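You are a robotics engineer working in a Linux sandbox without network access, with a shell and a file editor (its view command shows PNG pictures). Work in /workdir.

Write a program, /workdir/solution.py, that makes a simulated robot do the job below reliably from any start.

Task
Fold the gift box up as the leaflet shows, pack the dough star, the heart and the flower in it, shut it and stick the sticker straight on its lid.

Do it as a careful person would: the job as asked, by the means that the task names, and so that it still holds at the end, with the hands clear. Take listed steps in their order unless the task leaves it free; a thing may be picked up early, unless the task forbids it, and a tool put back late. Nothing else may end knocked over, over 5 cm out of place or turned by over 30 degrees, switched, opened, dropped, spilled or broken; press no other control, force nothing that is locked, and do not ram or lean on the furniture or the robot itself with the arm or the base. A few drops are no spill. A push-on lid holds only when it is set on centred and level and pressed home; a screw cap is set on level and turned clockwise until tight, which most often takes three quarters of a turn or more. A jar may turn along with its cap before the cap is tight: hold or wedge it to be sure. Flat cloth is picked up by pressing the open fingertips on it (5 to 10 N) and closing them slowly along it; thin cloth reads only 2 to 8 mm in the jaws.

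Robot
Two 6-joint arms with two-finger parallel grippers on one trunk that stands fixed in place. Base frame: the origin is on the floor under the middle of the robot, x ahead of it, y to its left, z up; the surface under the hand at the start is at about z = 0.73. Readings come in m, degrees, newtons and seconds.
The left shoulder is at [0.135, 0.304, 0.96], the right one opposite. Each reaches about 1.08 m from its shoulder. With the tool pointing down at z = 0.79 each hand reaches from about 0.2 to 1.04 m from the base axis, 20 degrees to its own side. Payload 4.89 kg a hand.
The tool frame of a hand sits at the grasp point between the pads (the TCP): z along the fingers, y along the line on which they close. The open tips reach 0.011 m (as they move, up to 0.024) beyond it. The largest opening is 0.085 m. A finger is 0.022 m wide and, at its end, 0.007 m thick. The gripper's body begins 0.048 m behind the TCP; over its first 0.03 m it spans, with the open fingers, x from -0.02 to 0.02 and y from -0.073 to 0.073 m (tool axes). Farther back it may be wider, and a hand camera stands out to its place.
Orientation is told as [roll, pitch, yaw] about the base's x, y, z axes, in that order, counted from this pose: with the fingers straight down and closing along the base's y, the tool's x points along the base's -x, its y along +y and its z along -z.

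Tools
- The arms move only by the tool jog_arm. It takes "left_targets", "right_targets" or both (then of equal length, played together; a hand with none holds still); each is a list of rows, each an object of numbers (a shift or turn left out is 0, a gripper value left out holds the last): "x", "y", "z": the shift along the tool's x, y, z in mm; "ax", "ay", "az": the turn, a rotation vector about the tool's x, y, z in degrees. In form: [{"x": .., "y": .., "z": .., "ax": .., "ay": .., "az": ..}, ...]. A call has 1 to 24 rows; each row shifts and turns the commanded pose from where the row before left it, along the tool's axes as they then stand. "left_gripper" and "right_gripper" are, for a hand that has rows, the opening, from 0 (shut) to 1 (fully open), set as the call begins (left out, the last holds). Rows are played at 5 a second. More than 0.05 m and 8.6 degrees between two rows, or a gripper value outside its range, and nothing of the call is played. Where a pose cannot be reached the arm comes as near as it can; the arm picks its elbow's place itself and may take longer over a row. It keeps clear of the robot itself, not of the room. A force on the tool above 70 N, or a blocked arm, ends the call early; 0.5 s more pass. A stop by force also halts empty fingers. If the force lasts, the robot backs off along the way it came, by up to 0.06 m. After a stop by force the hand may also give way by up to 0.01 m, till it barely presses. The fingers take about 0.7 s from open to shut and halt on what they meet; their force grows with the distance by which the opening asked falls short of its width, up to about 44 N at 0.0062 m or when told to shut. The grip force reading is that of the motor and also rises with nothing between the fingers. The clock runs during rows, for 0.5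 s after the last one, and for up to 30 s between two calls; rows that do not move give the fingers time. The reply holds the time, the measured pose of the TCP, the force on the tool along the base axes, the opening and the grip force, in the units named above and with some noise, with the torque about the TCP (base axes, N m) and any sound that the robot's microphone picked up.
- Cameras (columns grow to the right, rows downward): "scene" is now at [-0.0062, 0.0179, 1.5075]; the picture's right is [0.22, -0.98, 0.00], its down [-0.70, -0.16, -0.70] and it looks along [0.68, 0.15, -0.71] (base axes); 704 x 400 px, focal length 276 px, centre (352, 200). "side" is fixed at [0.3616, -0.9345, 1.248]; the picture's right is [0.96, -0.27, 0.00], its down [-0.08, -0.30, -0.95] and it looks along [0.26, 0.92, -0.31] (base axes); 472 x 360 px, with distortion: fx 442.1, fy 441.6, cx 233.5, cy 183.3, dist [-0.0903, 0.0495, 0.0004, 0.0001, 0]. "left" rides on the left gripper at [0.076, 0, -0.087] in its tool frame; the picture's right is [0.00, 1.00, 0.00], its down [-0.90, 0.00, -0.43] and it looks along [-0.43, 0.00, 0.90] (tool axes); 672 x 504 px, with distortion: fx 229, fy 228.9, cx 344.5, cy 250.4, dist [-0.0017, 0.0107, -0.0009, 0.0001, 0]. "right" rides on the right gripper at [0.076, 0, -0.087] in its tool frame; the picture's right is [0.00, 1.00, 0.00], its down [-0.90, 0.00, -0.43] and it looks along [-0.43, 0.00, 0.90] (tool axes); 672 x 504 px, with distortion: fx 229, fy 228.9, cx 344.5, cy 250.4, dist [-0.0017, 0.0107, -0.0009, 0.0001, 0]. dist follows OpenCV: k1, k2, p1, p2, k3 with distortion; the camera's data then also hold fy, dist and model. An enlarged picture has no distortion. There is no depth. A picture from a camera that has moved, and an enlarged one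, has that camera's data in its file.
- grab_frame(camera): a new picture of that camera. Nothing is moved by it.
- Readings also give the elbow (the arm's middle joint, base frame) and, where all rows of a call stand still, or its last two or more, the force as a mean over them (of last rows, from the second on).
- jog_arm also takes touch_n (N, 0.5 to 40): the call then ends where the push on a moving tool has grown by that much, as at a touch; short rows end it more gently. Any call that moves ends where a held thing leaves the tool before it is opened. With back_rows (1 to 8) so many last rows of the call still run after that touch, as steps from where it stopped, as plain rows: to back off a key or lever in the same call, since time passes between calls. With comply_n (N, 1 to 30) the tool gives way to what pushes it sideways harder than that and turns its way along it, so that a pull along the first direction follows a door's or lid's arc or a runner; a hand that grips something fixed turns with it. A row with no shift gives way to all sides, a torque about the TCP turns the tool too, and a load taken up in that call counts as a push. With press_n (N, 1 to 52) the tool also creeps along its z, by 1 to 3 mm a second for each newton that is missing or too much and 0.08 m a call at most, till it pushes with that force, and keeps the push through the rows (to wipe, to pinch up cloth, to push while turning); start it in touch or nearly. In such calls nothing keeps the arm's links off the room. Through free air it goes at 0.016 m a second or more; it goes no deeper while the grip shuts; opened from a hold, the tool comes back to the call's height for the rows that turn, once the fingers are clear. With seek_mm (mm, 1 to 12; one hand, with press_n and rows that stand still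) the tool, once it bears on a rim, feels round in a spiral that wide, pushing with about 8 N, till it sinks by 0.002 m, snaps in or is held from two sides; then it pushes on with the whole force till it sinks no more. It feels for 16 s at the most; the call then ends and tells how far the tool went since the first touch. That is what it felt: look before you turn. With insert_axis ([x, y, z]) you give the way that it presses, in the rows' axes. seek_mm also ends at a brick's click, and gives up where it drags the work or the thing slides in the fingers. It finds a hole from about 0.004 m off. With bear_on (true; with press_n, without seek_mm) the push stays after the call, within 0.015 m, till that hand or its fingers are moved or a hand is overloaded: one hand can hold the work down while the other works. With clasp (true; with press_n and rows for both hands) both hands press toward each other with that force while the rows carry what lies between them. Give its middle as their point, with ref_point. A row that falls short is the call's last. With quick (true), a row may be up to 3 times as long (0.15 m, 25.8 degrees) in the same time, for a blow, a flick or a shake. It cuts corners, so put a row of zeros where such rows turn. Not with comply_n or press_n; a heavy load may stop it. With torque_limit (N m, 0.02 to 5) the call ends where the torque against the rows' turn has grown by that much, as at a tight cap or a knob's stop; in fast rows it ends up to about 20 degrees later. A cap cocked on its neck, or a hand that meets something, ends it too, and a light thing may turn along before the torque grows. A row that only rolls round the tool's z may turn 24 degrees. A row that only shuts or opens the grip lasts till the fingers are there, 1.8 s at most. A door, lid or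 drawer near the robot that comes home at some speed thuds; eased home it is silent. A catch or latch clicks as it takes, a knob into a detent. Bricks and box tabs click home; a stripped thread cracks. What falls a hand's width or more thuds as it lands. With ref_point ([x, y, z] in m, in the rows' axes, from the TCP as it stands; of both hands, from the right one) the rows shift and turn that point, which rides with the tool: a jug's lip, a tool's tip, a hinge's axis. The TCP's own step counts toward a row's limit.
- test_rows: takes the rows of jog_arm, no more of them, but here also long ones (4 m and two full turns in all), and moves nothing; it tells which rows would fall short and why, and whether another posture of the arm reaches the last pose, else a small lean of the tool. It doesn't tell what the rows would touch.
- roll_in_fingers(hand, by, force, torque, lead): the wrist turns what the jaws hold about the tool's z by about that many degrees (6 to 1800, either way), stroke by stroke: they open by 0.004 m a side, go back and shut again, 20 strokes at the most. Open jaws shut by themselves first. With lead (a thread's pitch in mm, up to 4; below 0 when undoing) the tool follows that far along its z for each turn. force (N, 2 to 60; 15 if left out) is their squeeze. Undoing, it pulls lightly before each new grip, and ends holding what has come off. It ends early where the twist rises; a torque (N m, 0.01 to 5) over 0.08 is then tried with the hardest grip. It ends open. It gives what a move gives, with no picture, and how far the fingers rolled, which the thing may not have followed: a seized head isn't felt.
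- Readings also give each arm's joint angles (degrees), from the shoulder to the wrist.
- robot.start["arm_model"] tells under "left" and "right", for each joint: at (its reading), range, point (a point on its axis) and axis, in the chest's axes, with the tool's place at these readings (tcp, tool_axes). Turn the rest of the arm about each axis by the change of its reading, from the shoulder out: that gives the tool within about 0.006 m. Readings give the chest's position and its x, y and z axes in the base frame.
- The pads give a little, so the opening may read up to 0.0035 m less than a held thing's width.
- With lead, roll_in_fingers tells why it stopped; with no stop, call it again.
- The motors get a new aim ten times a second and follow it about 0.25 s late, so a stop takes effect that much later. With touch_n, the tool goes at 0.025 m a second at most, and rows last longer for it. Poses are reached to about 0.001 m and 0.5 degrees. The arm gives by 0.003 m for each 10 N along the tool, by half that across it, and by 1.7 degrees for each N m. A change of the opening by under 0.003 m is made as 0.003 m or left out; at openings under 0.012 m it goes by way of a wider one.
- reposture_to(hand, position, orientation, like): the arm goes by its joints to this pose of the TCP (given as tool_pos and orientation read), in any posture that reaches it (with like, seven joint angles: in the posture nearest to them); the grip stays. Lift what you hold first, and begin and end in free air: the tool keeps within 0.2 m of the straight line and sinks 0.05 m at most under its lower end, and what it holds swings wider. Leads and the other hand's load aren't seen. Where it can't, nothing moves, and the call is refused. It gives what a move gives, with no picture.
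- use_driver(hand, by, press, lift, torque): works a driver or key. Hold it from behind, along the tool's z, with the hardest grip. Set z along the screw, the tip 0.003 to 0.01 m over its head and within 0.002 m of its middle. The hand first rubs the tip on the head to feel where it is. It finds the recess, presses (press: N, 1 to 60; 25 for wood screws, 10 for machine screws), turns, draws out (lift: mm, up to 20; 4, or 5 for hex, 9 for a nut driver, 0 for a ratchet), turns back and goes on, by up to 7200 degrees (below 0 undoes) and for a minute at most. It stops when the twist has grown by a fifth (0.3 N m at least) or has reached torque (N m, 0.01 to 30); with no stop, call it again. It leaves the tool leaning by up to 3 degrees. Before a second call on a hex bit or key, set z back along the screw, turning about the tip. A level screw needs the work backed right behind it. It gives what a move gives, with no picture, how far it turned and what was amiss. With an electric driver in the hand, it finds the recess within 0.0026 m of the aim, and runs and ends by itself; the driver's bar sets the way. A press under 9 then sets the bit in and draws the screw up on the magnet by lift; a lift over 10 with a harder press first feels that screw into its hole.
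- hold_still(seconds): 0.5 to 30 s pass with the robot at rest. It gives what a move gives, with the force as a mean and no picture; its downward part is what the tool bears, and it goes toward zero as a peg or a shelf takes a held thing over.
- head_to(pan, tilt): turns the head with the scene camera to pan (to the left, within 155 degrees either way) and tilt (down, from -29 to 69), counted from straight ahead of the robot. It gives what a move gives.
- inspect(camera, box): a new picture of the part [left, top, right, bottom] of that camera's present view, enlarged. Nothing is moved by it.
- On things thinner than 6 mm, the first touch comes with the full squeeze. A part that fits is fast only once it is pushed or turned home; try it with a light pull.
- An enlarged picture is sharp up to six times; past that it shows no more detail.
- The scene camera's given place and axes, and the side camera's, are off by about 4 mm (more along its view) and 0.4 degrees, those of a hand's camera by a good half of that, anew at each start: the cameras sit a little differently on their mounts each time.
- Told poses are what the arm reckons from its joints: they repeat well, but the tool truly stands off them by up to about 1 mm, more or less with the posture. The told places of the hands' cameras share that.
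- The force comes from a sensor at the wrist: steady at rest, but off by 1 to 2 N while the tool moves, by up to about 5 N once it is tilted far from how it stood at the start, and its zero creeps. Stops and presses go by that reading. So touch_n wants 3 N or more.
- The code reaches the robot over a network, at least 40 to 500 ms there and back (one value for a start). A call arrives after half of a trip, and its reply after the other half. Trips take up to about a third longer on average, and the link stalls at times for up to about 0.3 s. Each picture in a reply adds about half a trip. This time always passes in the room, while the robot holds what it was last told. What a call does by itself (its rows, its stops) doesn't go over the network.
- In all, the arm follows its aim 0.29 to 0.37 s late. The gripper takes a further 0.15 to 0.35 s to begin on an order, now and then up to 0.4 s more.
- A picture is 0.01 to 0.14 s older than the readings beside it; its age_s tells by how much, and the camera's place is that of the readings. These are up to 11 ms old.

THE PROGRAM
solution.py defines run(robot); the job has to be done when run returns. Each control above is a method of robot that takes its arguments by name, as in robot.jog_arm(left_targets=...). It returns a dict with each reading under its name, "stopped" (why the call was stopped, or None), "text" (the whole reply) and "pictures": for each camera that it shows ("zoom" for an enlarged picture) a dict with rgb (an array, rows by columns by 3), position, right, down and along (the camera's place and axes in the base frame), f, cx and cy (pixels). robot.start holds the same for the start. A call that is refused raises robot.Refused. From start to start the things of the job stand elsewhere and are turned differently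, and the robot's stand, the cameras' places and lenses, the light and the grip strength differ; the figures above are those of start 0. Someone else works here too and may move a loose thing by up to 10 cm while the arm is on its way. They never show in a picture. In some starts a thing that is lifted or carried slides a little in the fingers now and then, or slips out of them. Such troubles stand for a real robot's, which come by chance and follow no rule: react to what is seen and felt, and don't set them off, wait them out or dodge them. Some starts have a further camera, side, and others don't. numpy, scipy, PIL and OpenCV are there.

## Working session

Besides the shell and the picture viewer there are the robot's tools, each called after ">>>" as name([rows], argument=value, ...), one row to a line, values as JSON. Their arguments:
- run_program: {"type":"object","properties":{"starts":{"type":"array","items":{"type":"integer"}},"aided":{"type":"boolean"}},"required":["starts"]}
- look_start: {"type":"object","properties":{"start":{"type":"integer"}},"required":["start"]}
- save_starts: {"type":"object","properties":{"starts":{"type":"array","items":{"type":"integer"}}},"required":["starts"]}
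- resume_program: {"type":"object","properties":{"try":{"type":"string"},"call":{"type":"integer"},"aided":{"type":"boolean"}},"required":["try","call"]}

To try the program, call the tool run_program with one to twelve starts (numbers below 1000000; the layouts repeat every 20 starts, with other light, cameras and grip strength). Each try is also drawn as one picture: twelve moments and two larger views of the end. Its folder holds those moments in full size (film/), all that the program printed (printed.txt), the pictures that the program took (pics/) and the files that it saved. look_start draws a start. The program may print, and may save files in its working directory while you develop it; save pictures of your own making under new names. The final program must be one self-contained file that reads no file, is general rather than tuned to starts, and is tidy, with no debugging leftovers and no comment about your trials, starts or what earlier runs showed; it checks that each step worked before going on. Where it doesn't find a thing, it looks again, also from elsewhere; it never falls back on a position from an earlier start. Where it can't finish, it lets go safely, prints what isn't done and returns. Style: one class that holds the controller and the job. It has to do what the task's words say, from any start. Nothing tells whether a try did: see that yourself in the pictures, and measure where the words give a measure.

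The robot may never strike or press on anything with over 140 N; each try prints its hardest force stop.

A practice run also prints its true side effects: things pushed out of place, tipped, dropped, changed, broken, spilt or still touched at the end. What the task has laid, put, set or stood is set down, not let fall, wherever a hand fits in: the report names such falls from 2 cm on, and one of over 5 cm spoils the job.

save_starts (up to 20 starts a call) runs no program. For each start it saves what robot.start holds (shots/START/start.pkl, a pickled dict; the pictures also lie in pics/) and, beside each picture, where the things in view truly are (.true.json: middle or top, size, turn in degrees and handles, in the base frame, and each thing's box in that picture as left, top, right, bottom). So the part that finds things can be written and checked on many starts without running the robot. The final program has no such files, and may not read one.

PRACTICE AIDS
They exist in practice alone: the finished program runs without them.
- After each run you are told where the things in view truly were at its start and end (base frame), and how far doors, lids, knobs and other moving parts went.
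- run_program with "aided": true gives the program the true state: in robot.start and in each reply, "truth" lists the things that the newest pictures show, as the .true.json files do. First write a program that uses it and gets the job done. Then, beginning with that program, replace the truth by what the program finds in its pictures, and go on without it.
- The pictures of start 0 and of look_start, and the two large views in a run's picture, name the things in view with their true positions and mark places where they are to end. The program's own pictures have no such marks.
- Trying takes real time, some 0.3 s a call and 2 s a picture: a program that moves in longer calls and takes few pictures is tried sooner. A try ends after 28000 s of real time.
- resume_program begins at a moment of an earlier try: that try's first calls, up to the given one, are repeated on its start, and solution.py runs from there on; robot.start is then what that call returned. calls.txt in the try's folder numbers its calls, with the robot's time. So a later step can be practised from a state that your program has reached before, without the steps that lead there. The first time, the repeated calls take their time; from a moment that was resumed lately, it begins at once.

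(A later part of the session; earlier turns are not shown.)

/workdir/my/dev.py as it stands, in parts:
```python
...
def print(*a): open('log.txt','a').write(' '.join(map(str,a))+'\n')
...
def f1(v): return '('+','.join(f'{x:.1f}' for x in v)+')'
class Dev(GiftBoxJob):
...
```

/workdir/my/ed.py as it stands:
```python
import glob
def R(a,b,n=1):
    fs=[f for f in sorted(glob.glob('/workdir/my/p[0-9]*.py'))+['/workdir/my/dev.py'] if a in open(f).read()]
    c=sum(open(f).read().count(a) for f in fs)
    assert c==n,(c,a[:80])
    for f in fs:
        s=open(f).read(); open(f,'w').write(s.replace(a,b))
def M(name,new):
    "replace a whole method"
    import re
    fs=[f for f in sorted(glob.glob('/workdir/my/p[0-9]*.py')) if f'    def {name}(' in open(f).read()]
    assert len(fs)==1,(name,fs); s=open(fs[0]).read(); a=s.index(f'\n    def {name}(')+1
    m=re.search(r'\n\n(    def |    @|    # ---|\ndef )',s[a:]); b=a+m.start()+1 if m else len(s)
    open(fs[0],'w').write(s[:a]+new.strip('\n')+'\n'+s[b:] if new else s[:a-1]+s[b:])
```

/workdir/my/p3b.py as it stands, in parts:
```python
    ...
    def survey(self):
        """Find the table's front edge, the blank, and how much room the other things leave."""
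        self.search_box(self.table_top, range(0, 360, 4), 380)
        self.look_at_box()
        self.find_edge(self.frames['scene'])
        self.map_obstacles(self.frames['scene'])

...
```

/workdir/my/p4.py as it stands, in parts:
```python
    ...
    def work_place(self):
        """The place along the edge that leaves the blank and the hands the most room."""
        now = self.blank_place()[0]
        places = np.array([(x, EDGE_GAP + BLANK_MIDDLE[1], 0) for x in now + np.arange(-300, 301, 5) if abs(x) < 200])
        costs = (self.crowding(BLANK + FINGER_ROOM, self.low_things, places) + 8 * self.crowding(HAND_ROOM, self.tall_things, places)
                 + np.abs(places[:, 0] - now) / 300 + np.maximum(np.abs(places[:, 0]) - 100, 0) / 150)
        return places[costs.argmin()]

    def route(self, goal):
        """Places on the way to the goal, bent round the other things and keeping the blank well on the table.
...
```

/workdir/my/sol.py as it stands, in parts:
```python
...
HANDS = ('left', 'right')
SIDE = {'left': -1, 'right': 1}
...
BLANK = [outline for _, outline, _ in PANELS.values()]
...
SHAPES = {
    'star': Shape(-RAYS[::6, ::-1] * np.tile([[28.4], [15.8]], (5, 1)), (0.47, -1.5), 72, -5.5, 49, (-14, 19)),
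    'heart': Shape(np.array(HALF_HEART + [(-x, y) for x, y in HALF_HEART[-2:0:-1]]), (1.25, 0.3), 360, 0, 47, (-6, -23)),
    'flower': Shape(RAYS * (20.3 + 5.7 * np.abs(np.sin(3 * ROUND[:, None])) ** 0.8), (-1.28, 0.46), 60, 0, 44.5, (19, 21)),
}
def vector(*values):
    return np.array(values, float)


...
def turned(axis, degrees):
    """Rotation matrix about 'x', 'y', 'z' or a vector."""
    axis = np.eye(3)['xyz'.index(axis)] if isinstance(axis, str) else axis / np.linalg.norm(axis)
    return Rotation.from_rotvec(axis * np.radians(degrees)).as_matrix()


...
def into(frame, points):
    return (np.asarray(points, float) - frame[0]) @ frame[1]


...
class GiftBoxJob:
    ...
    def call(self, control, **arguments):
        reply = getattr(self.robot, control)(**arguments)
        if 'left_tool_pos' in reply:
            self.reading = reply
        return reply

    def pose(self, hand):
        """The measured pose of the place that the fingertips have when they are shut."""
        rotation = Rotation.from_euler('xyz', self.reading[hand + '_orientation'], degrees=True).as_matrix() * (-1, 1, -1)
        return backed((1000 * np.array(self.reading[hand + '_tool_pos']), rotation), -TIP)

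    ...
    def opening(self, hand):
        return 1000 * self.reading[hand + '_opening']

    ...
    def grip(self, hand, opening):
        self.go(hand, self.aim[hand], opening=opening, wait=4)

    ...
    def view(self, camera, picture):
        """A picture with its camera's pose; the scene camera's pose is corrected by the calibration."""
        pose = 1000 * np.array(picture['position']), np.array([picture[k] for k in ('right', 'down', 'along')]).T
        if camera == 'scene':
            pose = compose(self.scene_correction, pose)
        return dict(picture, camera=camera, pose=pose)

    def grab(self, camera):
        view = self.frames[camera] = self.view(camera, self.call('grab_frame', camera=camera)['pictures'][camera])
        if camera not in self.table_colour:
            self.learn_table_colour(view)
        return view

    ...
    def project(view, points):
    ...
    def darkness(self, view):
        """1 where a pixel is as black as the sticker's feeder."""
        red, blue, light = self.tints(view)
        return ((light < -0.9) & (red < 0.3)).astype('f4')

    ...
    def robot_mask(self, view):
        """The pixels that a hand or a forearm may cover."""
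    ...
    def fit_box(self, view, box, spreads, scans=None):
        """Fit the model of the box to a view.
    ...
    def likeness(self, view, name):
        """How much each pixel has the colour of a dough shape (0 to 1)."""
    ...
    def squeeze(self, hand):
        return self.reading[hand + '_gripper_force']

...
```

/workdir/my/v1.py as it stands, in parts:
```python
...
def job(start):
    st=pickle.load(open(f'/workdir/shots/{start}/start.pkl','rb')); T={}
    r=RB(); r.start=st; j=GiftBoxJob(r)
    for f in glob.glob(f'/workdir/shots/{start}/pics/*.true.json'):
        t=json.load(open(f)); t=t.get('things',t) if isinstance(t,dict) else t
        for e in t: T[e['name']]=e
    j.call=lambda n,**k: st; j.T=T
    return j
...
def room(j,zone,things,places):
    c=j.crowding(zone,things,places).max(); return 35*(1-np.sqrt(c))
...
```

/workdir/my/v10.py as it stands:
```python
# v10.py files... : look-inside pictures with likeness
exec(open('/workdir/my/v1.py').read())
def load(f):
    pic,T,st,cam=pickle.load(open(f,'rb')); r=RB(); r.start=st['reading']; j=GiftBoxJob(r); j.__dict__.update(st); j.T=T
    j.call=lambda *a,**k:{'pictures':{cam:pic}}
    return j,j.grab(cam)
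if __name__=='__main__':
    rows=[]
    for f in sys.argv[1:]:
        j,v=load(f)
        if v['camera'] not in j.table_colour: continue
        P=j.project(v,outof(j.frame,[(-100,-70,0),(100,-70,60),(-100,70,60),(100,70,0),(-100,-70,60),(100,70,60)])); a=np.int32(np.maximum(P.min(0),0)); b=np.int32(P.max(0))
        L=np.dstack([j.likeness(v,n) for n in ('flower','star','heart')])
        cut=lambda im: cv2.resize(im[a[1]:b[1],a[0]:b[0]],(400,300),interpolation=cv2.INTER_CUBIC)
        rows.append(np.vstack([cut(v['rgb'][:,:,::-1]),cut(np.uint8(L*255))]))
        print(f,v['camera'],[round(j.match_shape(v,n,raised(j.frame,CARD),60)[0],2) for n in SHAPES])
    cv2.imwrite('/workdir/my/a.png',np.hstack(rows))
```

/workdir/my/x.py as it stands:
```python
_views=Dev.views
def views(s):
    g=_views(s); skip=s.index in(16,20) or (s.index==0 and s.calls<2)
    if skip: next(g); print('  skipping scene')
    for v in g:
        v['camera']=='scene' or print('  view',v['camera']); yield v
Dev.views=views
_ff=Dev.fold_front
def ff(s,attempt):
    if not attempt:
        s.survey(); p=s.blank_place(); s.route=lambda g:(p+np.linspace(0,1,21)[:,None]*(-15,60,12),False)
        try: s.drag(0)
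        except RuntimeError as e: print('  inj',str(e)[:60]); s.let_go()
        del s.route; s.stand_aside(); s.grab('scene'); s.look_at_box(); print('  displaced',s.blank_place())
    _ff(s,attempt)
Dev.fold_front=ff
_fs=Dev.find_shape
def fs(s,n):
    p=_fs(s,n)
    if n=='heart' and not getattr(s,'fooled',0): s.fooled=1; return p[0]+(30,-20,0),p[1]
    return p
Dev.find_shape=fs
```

>>> resume_program(try="069_start33", call=40, aided=true)

```text
start 33: the program ran to its end; ended at 807 s after 383 calls; force stops 1, the hardest at 70 N; side effects: none; picture: runs/070_start33/film.png
truly, at the start (base frame, m): gift box middle [0.565, -0.099, 0.731], turned -106.0 degrees; dough star middle [0.662, 0.181, 0.739], turned -171.0 degrees; gift box inside top [0.569, -0.1, 0.733], turned -106.0 degrees; heart middle [0.55, 0.272, 0.739], turned -91.0 degrees; flower middle [0.553, 0.192, 0.739], turned -111.0 degrees; sticker middle [0.635, -0.337, 0.805], turned -91.0 degrees; gift box right inner wall middle [0.516, -0.269, 0.731], turned to 0.0 degrees (shut 90.0, open 0.0); sticker feeder middle [0.695, -0.339, 0.767], turned -91.0 degrees; gift box right wall top middle [0.524, -0.24, 0.731], turned to 0.0 degrees (shut 90.0, open 0.0); gift box right back ear middle [0.614, -0.227, 0.731], turned to 0.0 degrees (shut 90.0, open 0.0); gift box right outer wall middle [0.533, -0.21, 0.731], turned to -0.0 degrees (shut 90.0, open 0.0); gift box right lid wing middle [0.699, -0.239, 0.731], turned to 0.0 degrees (shut 90.0, open 0.0); gift box right front ear middle [0.455, -0.181, 0.731], turned to -0.0 degrees (shut 90.0, open 0.0); dough bead middle [0.61, 0.385, 0.748], turned 90.0 degrees; gift box back wall middle [0.646, -0.122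, 0.731], turned to -0.0 degrees (shut 90.0, open 0.0); gift box lid middle [0.725, -0.145, 0.731], turned to -0.0 degrees (shut 90.0, open 0.0)
truly, at the end (base frame, m): gift box middle [0.489, -0.066, 0.731], turned -90.0 degrees; dough star middle [0.517, -0.019, 0.741], turned 149.0 degrees; gift box inside top [0.493, -0.066, 0.733], turned -90.0 degrees; heart middle [0.468, -0.058, 0.742], turned -91.0 degrees; flower middle [0.514, -0.085, 0.742], turned -120.0 degrees; sticker middle [0.635, -0.337, 0.805], turned -91.0 degrees; dough bead middle [0.52, 0.59, 0.748], turned 90.0 degrees; black round brick middle [0.518, -0.589, 0.742], turned 90.0 degrees; black round brick middle [0.517, -0.537, 0.742], turned -92.0 degrees; dough bead middle [0.53, 0.5, 0.748], turned 90.0 degrees; yellow two-by-three brick middle [0.529, -0.647, 0.742], turned 90.0 degrees; yellow two-by-four brick middle [0.593, -0.565, 0.742], turned -92.0 degrees; white two-by-two brick middle [0.593, -0.641, 0.742], turned 90.0 degrees; leg piece middle [0.529, 0.692, 0.735], turned -20.0 degrees; red two-by-three brick middle [0.654, -0.616, 0.742], turned 90.0 degrees; yellow two-by-two brick middle [0.655, -0.546, 0.742], turned 94.0 degrees
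truly, parts that move: gift box right inner wall turns from 90 (shut) to 0 (open) degrees: 0 at the start, 0 to 108.6 on the way, 96.2 at the end; gift box right wall top turns from 90 (shut) to 0 (open) degrees: 0 at the start, -0.2 to 99.1 on the way, 83 at the end; gift box right back ear turns from 90 (shut) to 0 (open) degrees: 0 at the start, -27.8 to 162.4 on the way, 89.5 at the end; gift box right outer wall turns from 90 (shut) to 0 (open) degrees: -0 at the start, -0.2 to 90.5 on the way, 89.5 at the end; gift box right lid wing turns from 90 (shut) to 0 (open) degrees: 0 at the start, 0 to 162.8 on the way, 89.9 at the end; gift box right front ear turns from 90 (shut) to 0 (open) degrees: -0 at the start, -8.7 to 163.8 on the way, 89.5 at the end; gift box back wall turns from 90 (shut) to 0 (open) degrees: -0 at the start, -0 to 148 on the way, 91.1 at the end; gift box lid turns from 90 (shut) to 0 (open) degrees: -0 at the start, -3.6 to 91.3 on the way, 90.8 at the end
```

```bash
cd /workdir; my/s | cut -c1-190 | head -40; grep -h "^  force " runs/070*/log.txt | tr '\n' ' '
```

```text
== 070_start33
[3] look q0.82 mv(-1.0,65.0,12.1) err(0.6,-1.0,-0.4)  |
[3] displaced [ 74.4 198.6  12.4]
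[3] look q0.82 mv(0.9,-1.2,0.3) err(0.6,-1.1,-0.3)  |
[3] #59 drag:729 L(-240.2,-52.4,2.9) F(0.1,-1.3,3.4) o0.0 R(-22.5,-94.7,3.4) F(1.5,1.0,1.2) o0.0 stopped in row 17 (left hand): the force on the tool passed its limit at 70 N
[3] Letting go to look again: a hand was stopped (stopped in row 17 (left hand): the force on the tool passed its limit at 70 N (the readings are from after the stop); the co
[3] look q0.82 mv(1.9,4.4,1.6) err(1.3,-0.6,0.4)  |
[3] look q0.81 mv(1.4,1.3,0.0) err(1.6,-0.3,-0.0)  |
[3] look q0.85 mv(0.3,1.7,0.5) err(1.2,-1.1,0.5) front 80/81 | front=81
[16] skipping scene
[16] view left
[17] Letting go to look again: the heart is no longer where it was.
[20] skipping scene
[20] view left
[20] view right
[20] Letting go to look again: the sticker is not to be seen.
[20] skipping scene
[20] view left
[20] view right
[20] Letting go to look again: the sticker is not to be seen.
[20] skipping scene
[20] view left
[20] view right
[20] right sticker q0.48 (85.0,315.0,75.0)y3.0 rel(-11.2,-54.0) true sticker(272.9,146.5,75.0)y-1t0 [0.805, 0.806]
[20] Letting go to look again: the sticker is not to be seen.
[20] skipping scene
[20] view left
[20] view right
[20] Letting go to look again: the sticker is not to be seen.
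[20] FAILED 4 attempts did not do it
[20] end #423 t=807 err(2.5,-0.3,0.2)
  force 2.2 o48.9   force 1.1 o48.9   force 2.9 o48.4   force 2.7 o48.4   force 0.4 o44.4   force 0.9 o44.0   force 0.8 o44.0 
```

```bash
cd /workdir; cp my/x.py my/x_inject.py; cat >> my/x.py <<'E'
_mv=Dev.move
def mv(s,paths,*a,**k):
    if k.get('step')==15 and len(paths)==2 and 'route' not in s.__dict__:
        n=len(paths['left'])
        for i in range(0,n,2):
            _mv(s,{h:p[i:i+2] for h,p in paths.items()},step=15); s.grab('scene'); b=s.T['gift box']; f=(1000*np.array(b['centre']),turned('z',b['yaw']))
            print(i,'box',f1(into(s.edge,f[0])),b['yaw'],b.get('tilt'),*[h[0]+' edge'+f1(into(s.edge,s.pose(h)[0]))+' card'+f1(into(f,s.pose(h)[0])[:2])+' F'+f1(np.array(s.reading[h+'_ft_force'])@s.edge[1]) for h in HANDS])
        raise KeyboardInterrupt
    return _mv(s,paths,*a,**k)
Dev.move=mv
_u=Dev.until
def un(s,done,action,n=4):
    try: action(0)
    except KeyboardInterrupt: pass
    raise RuntimeError('end')
Dev.until=un
E
my/mk x from=69_33:3; ls runs/070_start33/*stic* | head -8
```

```text
resume 069_start33 call 40
runs/070_start33/p081_sticsticon.pkl
runs/070_start33/p082_sticsticon.pkl
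runs/070_start33/p083_sticsticon.pkl
runs/070_start33/p084_sticsticon.pkl
runs/070_start33/p085_sticsticon.pkl
runs/070_start33/p086_sticsticon.pkl
runs/070_start33/p087_sticsticon.pkl
runs/070_start33/p088_sticsticon.pkl
```

>>> resume_program(try="069_start33", call=40, aided=true)

```text
start 33: the program ran to its end; ended at 120 s after 30 calls; force stops 0; side effects: home box right side is still touched; home box left side is still touched; picture: runs/071_start33/film.png
truly, at the start (base frame, m): gift box middle [0.565, -0.099, 0.731], turned -106.0 degrees; dough star middle [0.662, 0.181, 0.739], turned -171.0 degrees; gift box inside top [0.569, -0.1, 0.733], turned -106.0 degrees; heart middle [0.55, 0.272, 0.739], turned -91.0 degrees; flower middle [0.553, 0.192, 0.739], turned -111.0 degrees; sticker middle [0.635, -0.337, 0.805], turned -91.0 degrees; gift box right inner wall middle [0.516, -0.269, 0.731], turned to 0.0 degrees (shut 90.0, open 0.0); sticker feeder middle [0.695, -0.339, 0.767], turned -91.0 degrees; gift box right wall top middle [0.524, -0.24, 0.731], turned to 0.0 degrees (shut 90.0, open 0.0); gift box right back ear middle [0.614, -0.227, 0.731], turned to 0.0 degrees (shut 90.0, open 0.0); gift box right outer wall middle [0.533, -0.21, 0.731], turned to -0.0 degrees (shut 90.0, open 0.0); gift box right lid wing middle [0.699, -0.239, 0.731], turned to 0.0 degrees (shut 90.0, open 0.0); gift box right front ear middle [0.455, -0.181, 0.731], turned to -0.0 degrees (shut 90.0, open 0.0); dough bead middle [0.61, 0.385, 0.748], turned 90.0 degrees; gift box back wall middle [0.646, -0.122, 0.731], turned to -0.0 degrees (shut 90.0, open 0.0); gift box lid middle [0.725, -0.145, 0.731], turned to -0.0 degrees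 (shut 90.0, open 0.0)
truly, at the end (base frame, m): gift box middle [0.489, -0.077, 0.731], turned -89.0 degrees; dough star middle [0.662, 0.181, 0.739], turned -171.0 degrees; gift box inside top [0.493, -0.077, 0.733], turned -89.0 degrees; heart middle [0.55, 0.272, 0.739], turned -91.0 degrees; flower middle [0.553, 0.192, 0.739], turned -111.0 degrees; sticker middle [0.635, -0.337, 0.805], turned -91.0 degrees; gift box right outer wall middle [0.49, -0.193, 0.731], turned to -0.0 degrees (shut 90.0, open 0.0); gift box left outer wall middle [0.487, 0.039, 0.731], turned to -0.0 degrees (shut 90.0, open 0.0); gift box left wall top middle [0.487, 0.07, 0.731], turned to 0.7 degrees (shut 90.0, open 0.0); gift box right wall top middle [0.491, -0.224, 0.732], turned to 0.7 degrees (shut 90.0, open 0.0); gift box left inner wall middle [0.487, 0.1, 0.732], turned to 0.2 degrees (shut 90.0, open 0.0); gift box right inner wall middle [0.491, -0.254, 0.732], turned to 0.2 degrees (shut 90.0, open 0.0); gift box left back ear middle [0.569, 0.033, 0.74], turned to 0.4 degrees (shut 90.0, open 0.0); gift box right back ear middle [0.571, -0.186, 0.74], turned to 0.3 degrees (shut 90.0, open 0.0); gift box right front ear middle [0.407, -0.188, 0.732], turned to 0.1 degrees (shut 90.0, open 0.0); gift box left front ear middle [0.405, 0.031, 0.732], turned to 0.1 degrees (shut 90.0, open 0.0)
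truly, parts that move: gift box right inner wall turns from 90 (shut) to 0 (open) degrees: 0 at the start, 0 to 0.2 on the way, 0.2 at the end; gift box right wall top turns from 90 (shut) to 0 (open) degrees: 0 at the start, -0.2 to 0.8 on the way, 0.7 at the end; gift box right back ear turns from 90 (shut) to 0 (open) degrees: 0 at the start, 0 to 0.3 on the way, 0.3 at the end; gift box right outer wall turns from 90 (shut) to 0 (open) degrees: -0 at the start, -0 to 1.1 on the way, -0 at the end; gift box right lid wing turns from 90 (shut) to 0 (open) degrees: 0 at the start, 0 to 0 on the way, 0 at the end; gift box right front ear turns from 90 (shut) to 0 (open) degrees: -0 at the start, -0 to 0.1 on the way, 0.1 at the end; gift box back wall turns from 90 (shut) to 0 (open) degrees: -0 at the start, -0 to -0 on the way, -0 at the end; gift box lid turns from 90 (shut) to 0 (open) degrees: -0 at the start, -0 to -0 on the way, -0 at the end
```

```bash
cd /workdir; my/l | cut -c1-220 | tail -18
```

```text
== 071_start33
[3] fold the front wall #40 t=79 
  look q0.83 mv(2.5,3.9,0.3) err(1.5,2.1,-0.3)  | 
  look q0.83 mv(-1.6,63.3,12.0) err(1.1,-1.5,-0.3)  | 
  displaced [ 73.9 197.   12.3]
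  look q0.83 mv(1.0,1.9,0.3) err(1.2,-1.3,-0.3)  | 
0 box (78.0,112.0,2.0) -79.0 0 l edge(-43.0,109.9,2.8) card(-119.1,21.0) F(-0.1,2.6,6.8) r edge(183.0,153.1,2.7) card(110.9,20.3) F(1.6,3.6,7.3)
2 box (62.0,60.0,1.0) -81.0 0 l edge(-60.7,54.2,3.0) card(-122.0,13.5) F(-0.7,3.1,8.4) r edge(166.9,84.6,3.0) card(107.5,7.9) F(1.8,4.0,7.4)
4 box (61.0,47.0,1.0) -83.0 0 l edge(-62.8,44.1,2.9) card(-123.2,12.2) F(-0.7,3.0,8.7) r edge(166.1,62.1,2.9) card(106.2,2.2) F(1.0,3.7,6.8)
6 box (59.0,33.0,1.0) -86.0 0 l edge(-64.6,34.0,2.8) card(-123.2,9.6) F(0.0,3.6,9.5) r edge(164.8,39.0,2.8) card(106.0,-1.4) F(1.1,4.4,8.1)
8 box (70.0,56.0,1.0) -88.0 0 l edge(-52.3,65.2,2.7) card(-121.9,13.5) F(-3.2,-4.5,11.1) r edge(177.8,58.9,2.8) card(107.8,-0.9) F(-1.0,-3.5,8.7)
10 box (77.0,75.0,1.0) -89.0 0 l edge(-42.9,89.9,2.5) card(-119.6,17.0) F(-1.6,-5.4,11.2) r edge(187.0,77.2,2.8) card(110.0,0.2) F(-1.8,-3.4,9.8)
FAILED end
end #70 t=120 err(-22.8,-64.7,-11.3)
```

```bash
cd /workdir
cat > my/v18.py <<'E'
exec(open('my/v1.py').read())
for s in range(20):
    j=job(s); j.stand_aside=lambda:0; j.zoom=lambda c,p,m:j.frames[c]
    j.look_at_box=lambda: j.box.update(j.fit_box(j.frames['scene'],j.box,dict(x=10,y=10,yaw=5))[0])
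    j.survey(); g=j.work_place(); r,t=j.route(g); st=r[0]+np.linspace(0,1,21)[:,None]*(r[-1]-r[0])
    print(s,'from %d,%d,%d'%tuple(r[0]),'to %d'%g[0],'bulge %d,%d'%tuple(np.round((r-st)[10,:2])),'miny %d'%r[:,1].min(),'room %d %d'%(room(j,BLANK,j.low_things,r[2:]),room(j,BLANK,j.tall_things,r[2:])),'straight %d %d'%(room(j,BLANK,j.low_things,st[2:]),room(j,BLANK,j.tall_things,st[2:])),int(t))
E
python3 my/v18.py
cat > my/v19.py <<'E'
import sys; A=sys.argv[1:]; __name__='x'; exec(open('/workdir/my/v10.py').read())
fs=sorted(glob.glob('/workdir/runs/070_start33/*stic*.pkl'))[:8]; t=[]
for f in fs:
    j,v=load(f); print(f[-20:],v['camera'],v['rgb'].shape)
    if v['camera']=='right' and len(t)<3: t.append(np.hstack([cv2.resize(v['rgb'][:,:,::-1],(448,336)),cv2.resize(cv2.cvtColor(np.uint8(255*j.darkness(v)*(1-.6*j.robot_mask(v))),8),(448,336))]))
cv2.imwrite('my/a.png',np.vstack(t))
E
python3 my/v19.py
```

```text
0 from -140,167,14 to -100 bulge 0,0 miny 131 room 28 35 straight 28 35 0
1 from 53,161,-15 to 53 bulge 0,0 miny 131 room 35 35 straight 35 35 0
2 from -103,210,-151 to -98 bulge -40,-60 miny 90 room 3 20 straight 28 3 1
3 from -32,192,9 to -32 bulge 0,-20 miny 126 room 35 35 straight 35 35 0
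4 from -117,191,-35 to -97 bulge 20,-20 miny 126 room 34 35 straight 20 35 0
5 from -63,148,-1 to -63 bulge 0,0 miny 131 room 35 35 straight 35 35 0
6 from -118,138,2 to -98 bulge 0,0 miny 131 room 35 35 straight 35 35 0
7 from -41,172,-8 to -31 bulge 20,0 miny 131 room 31 35 straight 24 35 0
8 from -139,201,5 to -99 bulge 0,-20 miny 128 room 35 35 straight 35 35 0
9 from -109,130,-4 to -99 bulge 0,-20 miny 110 room 35 35 straight 35 35 0
10 from -37,153,-17 to -42 bulge -40,-40 miny 96 room 14 35 straight 20 21 1
11 from 39,195,-57 to 4 bulge 0,20 miny 131 room -19 34 straight -23 35 1
12 from 57,124,144 to 37 bulge 20,-40 miny 86 room 3 29 straight -5 28 1
13 from 115,207,-16 to 100 bulge -40,-40 miny 110 room 28 29 straight 15 12 1
14 from 17,180,-1 to -2 bulge 0,0 miny 131 room 35 35 straight 35 35 0
15 from 76,184,-11 to 76 bulge 0,0 miny 131 room 35 35 straight 35 35 0
16 from -120,140,7 to -100 bulge -20,0 miny 131 room 35 35 straight 35 35 1
17 from -62,177,-9 to -62 bulge 0,-20 miny 122 room 31 35 straight 24 35 0
18 from 29,204,-10 to -20 bulge -20,-40 miny 109 room 26 35 straight 25 25 1
19 from -142,178,13 to -112 bulge 0,0 miny 131 room 35 35 straight 35 35 0
/p081_sticsticon.pkl scene (400, 704, 3)
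/p082_sticsticon.pkl left (504, 672, 3)
/p083_sticsticon.pkl left (506, 672, 3)
/p084_sticsticon.pkl left (506, 672, 3)
/p085_sticsticon.pkl left (506, 672, 3)
/p086_sticsticon.pkl left (506, 672, 3)
/p087_sticsticon.pkl left (506, 672, 3)
/p088_sticsticon.pkl right (504, 672, 3)
```

View /workdir/my/a.png

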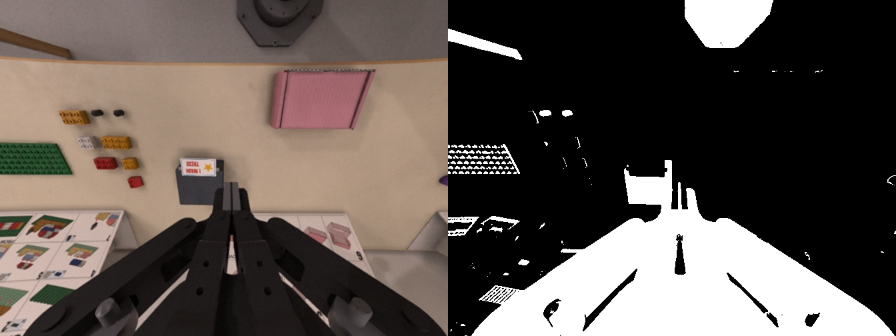

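```bash
cd /workdir; python3 - <<'E'
import sys; sys.path.insert(0,'my')
from ed import *
R("vector(self.box['x'] + 60, -SIDE[hand] * 260, self.box['z'] + 300)","vector(min(self.box['x'] + 160, 820), -SIDE[hand] * 260, self.box['z'] + 300)")
R('''            found = [(0.0, None)]
''','''            if view['camera'] in HANDS:     # from its own fingertips down, a hand's camera shows that hand
                likeness[int(self.project(view, self.pose(view['camera'])[0])[1]):] = 0
            found = [(0.0, None)]
''')
R("72, -5.5, 49, (-14, 19))","72, -5.5, 50, (-14, 19))")
R("360, 0, 47, (-6, -23))","360, 0, 48.2, (-6, -23))")
R("60, 0, 44.5, (19, 21))","60, 0, 45.8, (19, 21))")
R("self.grip(hand, SHAPES[name].opening + 10)","self.grip(hand, SHAPES[name].opening + 9)")
R("opening=shape.opening + 21)","opening=shape.opening + 20)")
R("for x in (0, 11.5) for y in (-14, 0, 11)]","for x in (0, 11) for y in (-14, 0, 11)]")
E
cp my/x_inject.py my/x.py; my/mk x from=70_33:16
```

```text
resume 070_start33 call 207
```

>>> resume_program(try="070_start33", call=207, aided=true)

```text
start 33: the program ran to its end; ended at 804 s after 173 calls; force stops 1, the hardest at 70 N; side effects: none; picture: runs/072_start33/film.png
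truly, at the start (base frame, m): gift box middle [0.565, -0.099, 0.731], turned -106.0 degrees; dough star middle [0.662, 0.181, 0.739], turned -171.0 degrees; gift box inside top [0.569, -0.1, 0.733], turned -106.0 degrees; heart middle [0.55, 0.272, 0.739], turned -91.0 degrees; flower middle [0.553, 0.192, 0.739], turned -111.0 degrees; sticker middle [0.635, -0.337, 0.805], turned -91.0 degrees; gift box right inner wall middle [0.516, -0.269, 0.731], turned to 0.0 degrees (shut 90.0, open 0.0); sticker feeder middle [0.695, -0.339, 0.767], turned -91.0 degrees; gift box right wall top middle [0.524, -0.24, 0.731], turned to 0.0 degrees (shut 90.0, open 0.0); gift box right back ear middle [0.614, -0.227, 0.731], turned to 0.0 degrees (shut 90.0, open 0.0); gift box right outer wall middle [0.533, -0.21, 0.731], turned to -0.0 degrees (shut 90.0, open 0.0); gift box right lid wing middle [0.699, -0.239, 0.731], turned to 0.0 degrees (shut 90.0, open 0.0); gift box right front ear middle [0.455, -0.181, 0.731], turned to -0.0 degrees (shut 90.0, open 0.0); dough bead middle [0.61, 0.385, 0.748], turned 90.0 degrees; gift box back wall middle [0.646, -0.122, 0.731], turned to -0.0 degrees (shut 90.0, open 0.0); gift box lid middle [0.725, -0.145, 0.731], turned to -0.0 degrees (shut 90.0, open 0.0)
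truly, at the end (base frame, m): gift box middle [0.486, -0.068, 0.731], turned -91.0 degrees; heart middle [0.466, -0.06, 0.742], turned -92.0 degrees; flower middle [0.508, -0.088, 0.742], turned -122.0 degrees; sticker middle [0.489, -0.087, 0.786], turned -91.0 degrees; gift box right wall top middle [0.484, -0.154, 0.787], turned to 82.9 degrees (shut 90.0, open 0.0); gift box left wall top middle [0.488, 0.017, 0.787], turned to 83.0 degrees (shut 90.0, open 0.0); gift box right outer wall middle [0.484, -0.157, 0.759], turned to 89.5 degrees (shut 90.0, open 0.0); gift box right front ear middle [0.452, -0.153, 0.758], turned to 89.5 degrees (shut 90.0, open 0.0); gift box right inner wall middle [0.484, -0.15, 0.76], turned to 96.3 degrees (shut 90.0, open 0.0); gift box left outer wall middle [0.488, 0.02, 0.759], turned to 89.5 degrees (shut 90.0, open 0.0); gift box right lid wing middle [0.484, -0.145, 0.764], turned to 89.9 degrees (shut 90.0, open 0.0); gift box left front ear middle [0.456, 0.017, 0.758], turned to 89.5 degrees (shut 90.0, open 0.0); gift box left inner wall middle [0.488, 0.013, 0.76], turned to 96.2 degrees (shut 90.0, open 0.0); gift box left lid wing middle [0.488, 0.009, 0.764], turned to 88.9 degrees (shut 90.0, open 0.0); gift box right back ear middle [0.515, -0.154, 0.757], turned to 89.5 degrees (shut 90.0, open 0.0); gift box left back ear middle [0.519, 0.016, 0.757], turned to 89.5 degrees (shut 90.0, open 0.0)
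truly, parts that move: gift box right inner wall turns from 90 (shut) to 0 (open) degrees: 0 at the start, 0 to 108.6 on the way, 96.3 at the end; gift box right wall top turns from 90 (shut) to 0 (open) degrees: 0 at the start, -0.2 to 99.1 on the way, 82.9 at the end; gift box right back ear turns from 90 (shut) to 0 (open) degrees: 0 at the start, -27.8 to 162.4 on the way, 89.5 at the end; gift box right outer wall turns from 90 (shut) to 0 (open) degrees: -0 at the start, -0.2 to 90.5 on the way, 89.5 at the end; gift box right lid wing turns from 90 (shut) to 0 (open) degrees: 0 at the start, 0 to 162.8 on the way, 89.9 at the end; gift box right front ear turns from 90 (shut) to 0 (open) degrees: -0 at the start, -8.7 to 163.8 on the way, 89.5 at the end; gift box back wall turns from 90 (shut) to 0 (open) degrees: -0 at the start, -0 to 148 on the way, 90.9 at the end; gift box lid turns from 90 (shut) to 0 (open) degrees: -0 at the start, -3.6 to 91.5 on the way, 91.5 at the end
```

```bash
cd /workdir; my/s | cut -c1-190 | head -30; grep -h "^  force " runs/072*/log.txt | tr '\n' ' '
```

```text
== 072_start33
[16] skipping scene
[16] view left
[16] left star q0.69 (-453.9,120.3,0.0)y54 true star(-246.9,171.1,9.0)y-81t0
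[17] Letting go to look again: the heart is no longer where it was.
[20] skipping scene
[20] view left
[20] view right
[20] end #380 t=804 err(1.7,0.1,0.3)
  force 1.1 o49.6   force 1.4 o49.6   force 1.1 o48.9   force 1.7 o48.9   force 0.8 o46.8   force 0.5 o46.8 
```

```bash
cd /workdir; : > my/x.py; python3 - <<'E'
import sys; sys.path.insert(0,'my')
from ed import *
R("72, -5.5, 50, (-14, 19))","72, -5.5, 49.5, (-14, 19))")
R("360, 0, 48.2, (-6, -23))","360, 0, 48, (-6, -23))")
R("60, 0, 45.8, (19, 21))","60, 0, 45.6, (19, 21))")
R('''        return self.reading[hand + '_gripper_force']
''','''        return np.mean([self.call('hold_still', seconds=0.5)[hand + '_gripper_force'] for _ in range(3)])
''')
R('''        for tighter in (0, 1.2, 2.4):
            for gap in (6.6, 3.3, 0):       # in short steps, since fingers that come fast dent the dough
                self.grip(hand, shape.opening - tighter + gap)
            self.call('hold_still', seconds=1)
            if self.squeeze(hand) > 0.7:
                return grasp
''','''        for tighter, enough in ((0, 1.3), (0.8, 1.3), (1.6, 1.0), (2.4, 0.6)):
            for gap in (6.6, 3.3, 0):       # in short steps, since fingers that come fast dent the dough
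                self.grip(hand, shape.opening - tighter + gap)
            if self.squeeze(hand) > enough:
                return grasp
''')
R("if self.squeeze(hand) < 0.5:","if self.squeeze(hand) < 0.35:")
R('''        print('  force',s.reading[h+'_gripper_force'],f'o{s.opening(h):.1f}'); return super().squeeze(h)''','''        f=super().squeeze(h); print(f'  force {f:.1f} o{s.opening(h):.1f}'); return f''')
E
python3 - <<'E'
import pickle,glob,numpy as np
v=[]
for d in glob.glob('/workdir/runs/067_*'):
    w=[pickle.load(open(f,'rb'))[2]['reading'] for f in sorted(glob.glob(d+'/p*pack*.pkl'))]
    v+=[r['left_gripper_force'] for r in w if r['left_opening']>0.055]
print(np.percentile(v,[0,50,90,99,100]),np.mean(v),len(v))
E
my/mk
```

```text
[0.  0.1 0.1 0.2 0.2] 0.06354166666666666 96
```

```bash
cd /workdir; awk 'length>126{print FILENAME":"FNR": "$0}' my/p?.py my/p3b.py
```

```text
my/p1.py:24:     (-12, 40, 0), (12, 40, 0), (-20, 73, -75), (20, 73, -75), (95, 25, -100), (-55, 25, -120), (-65, 65, -300), (65, 65, -300))])
my/p1.py:66: CUTS = np.vstack([SLOTS] + [np.linspace(outline[i], outline[i + 1], 12) for _, outline, cuts in PANELS.values() for i in cuts])
my/p2.py:14:         self.box = {**dict.fromkeys([*PANELS, 'y', 'pitch', 'roll', 'rock'], 0.0), 'x': 700.0, 'z': TABLE_HEIGHT, 'yaw': -90.0}
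my/p3.py:87:         return cv2.fillConvexPoly(np.zeros(view['rgb'].shape[:2], 'u1'), cv2.convexHull(np.int32(self.project(view, corners))), 1)
my/p3.py:95:             for points in (outof(pose, HAND_HULL), (joints[:, None] + 90 * np.vstack([np.eye(3), -np.eye(3)])).reshape(-1, 3)):
my/p4.py:18:         costs = (self.crowding(BLANK + FINGER_ROOM, self.low_things, places) + 8 * self.crowding(HAND_ROOM, self.tall_things, places)
my/p4.py:35:         crowding = self.crowding(BLANK, np.vstack([near, (0, 600)]), routes) + 8 * self.crowding(BLANK, self.tall_things, routes, 55)
my/p4.py:51:         to_cuts = np.min([distances(self.placed(CUTS, stroke - creep * (stroke - stroke[0]))) for creep in (0.2, 0.45)], axis=0)
my/p4.py:87:         far = np.linalg.norm(tracks['left'][-1] - tracks['left'][0]) + np.linalg.norm(tracks['right'][-1] - tracks['right'][0])
my/p4.py:89:         self.move({hand: [raised(pose, rise) for pose in path[::-every][::-1]] for hand, path in paths.items()}, step=15, wait=1)
my/p5.py:18:                    'right': [self.at(120, -110, 150, tool(15, -15)), raised(under_edge(0, push=-21), 100), under_edge(0, push=-21)]},
my/p5.py:46:                    'right': [self.at(120, -120, 150, tool(15, -15)), raised(under_edge(0, push=-21), 130)]}, dict.fromkeys(HANDS, 0))
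my/p5.py:55:         self.move({'left': [self.at(-60, 15, 130, presser), self.at(-240, -20, 190, presser)], 'right': [self.beside('right')]})
my/p5.py:67:                    'left': [self.at(-210, 0, 170, tool(-45)), raised(self.behind_lid(start, 180), 100)]}, {'left': 0, 'right': 28})
my/p5.py:166:         self.go('left', behind_lid(start), raised(behind_lid(start), 55), self.at(-190, 60, 260, tool(-15)), self.beside('left'))
my/p5.py:228:         self.go('left', *map(on_flap, (110, 90, 70, 50)), raised(on_flap(50), 50), self.at(-200, -20, 250, tool(-20)), self.beside('left'))
my/p5.py:237:             rotation = tool(side * np.interp(angle, (100, 170), (35, 22)), np.interp(angle, (0, 60, 110, 170), (15, 5, -15, -42)))
my/p5.py:238:             return self.touching(vector(side * (77.5 + 34 * cos), LID_HINGE[0] - 34 * sin, LID_HINGE[1] + 36), (side * sin, cos, 0), rotation)
my/p6.py:22:         return self.search(name, lambda view: self.likeness(view, name), layers(shape.outline, DOUGH_HEIGHT), range(0, shape.period, 12),
my/p6.py:36:         """The spot for a shape's grip, near its usual one, that keeps it and the fingers clear of the walls and the others."""
my/p6.py:79:             hull = into(self.frame, [outof(between(*leg, share), HAND_HULL) for leg in zip(path, path[1:]) for share in (0, 0.3, 0.6)])
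my/p7.py:14:         self.move({'left': [self.at(-150, -60, 170, presser), self.at(-45, -60, 110, presser), self.at(-45, -60, 66, presser)],
my/p7.py:68:         """Pinch the edge that overhangs the feeder and lift the sticker off. Returns the hand's pose in the sticker's frame."""
my/p7.py:91:         """Measure how the sticker sits in the fingers, lay its far edge on the lid, pin it there and let go of the near edge."""
my/p8.py:39:             steps.append((f'pack the {name}', partial(self.until, partial(self.is_packed, name), partial(self.pack, name), 6)))
my/p3b.py:27:             self.call('head_to', pan=float(np.degrees(np.arctan2(y, x))), tilt=float(np.degrees(np.arctan2(-z, np.hypot(x, y)))))
```

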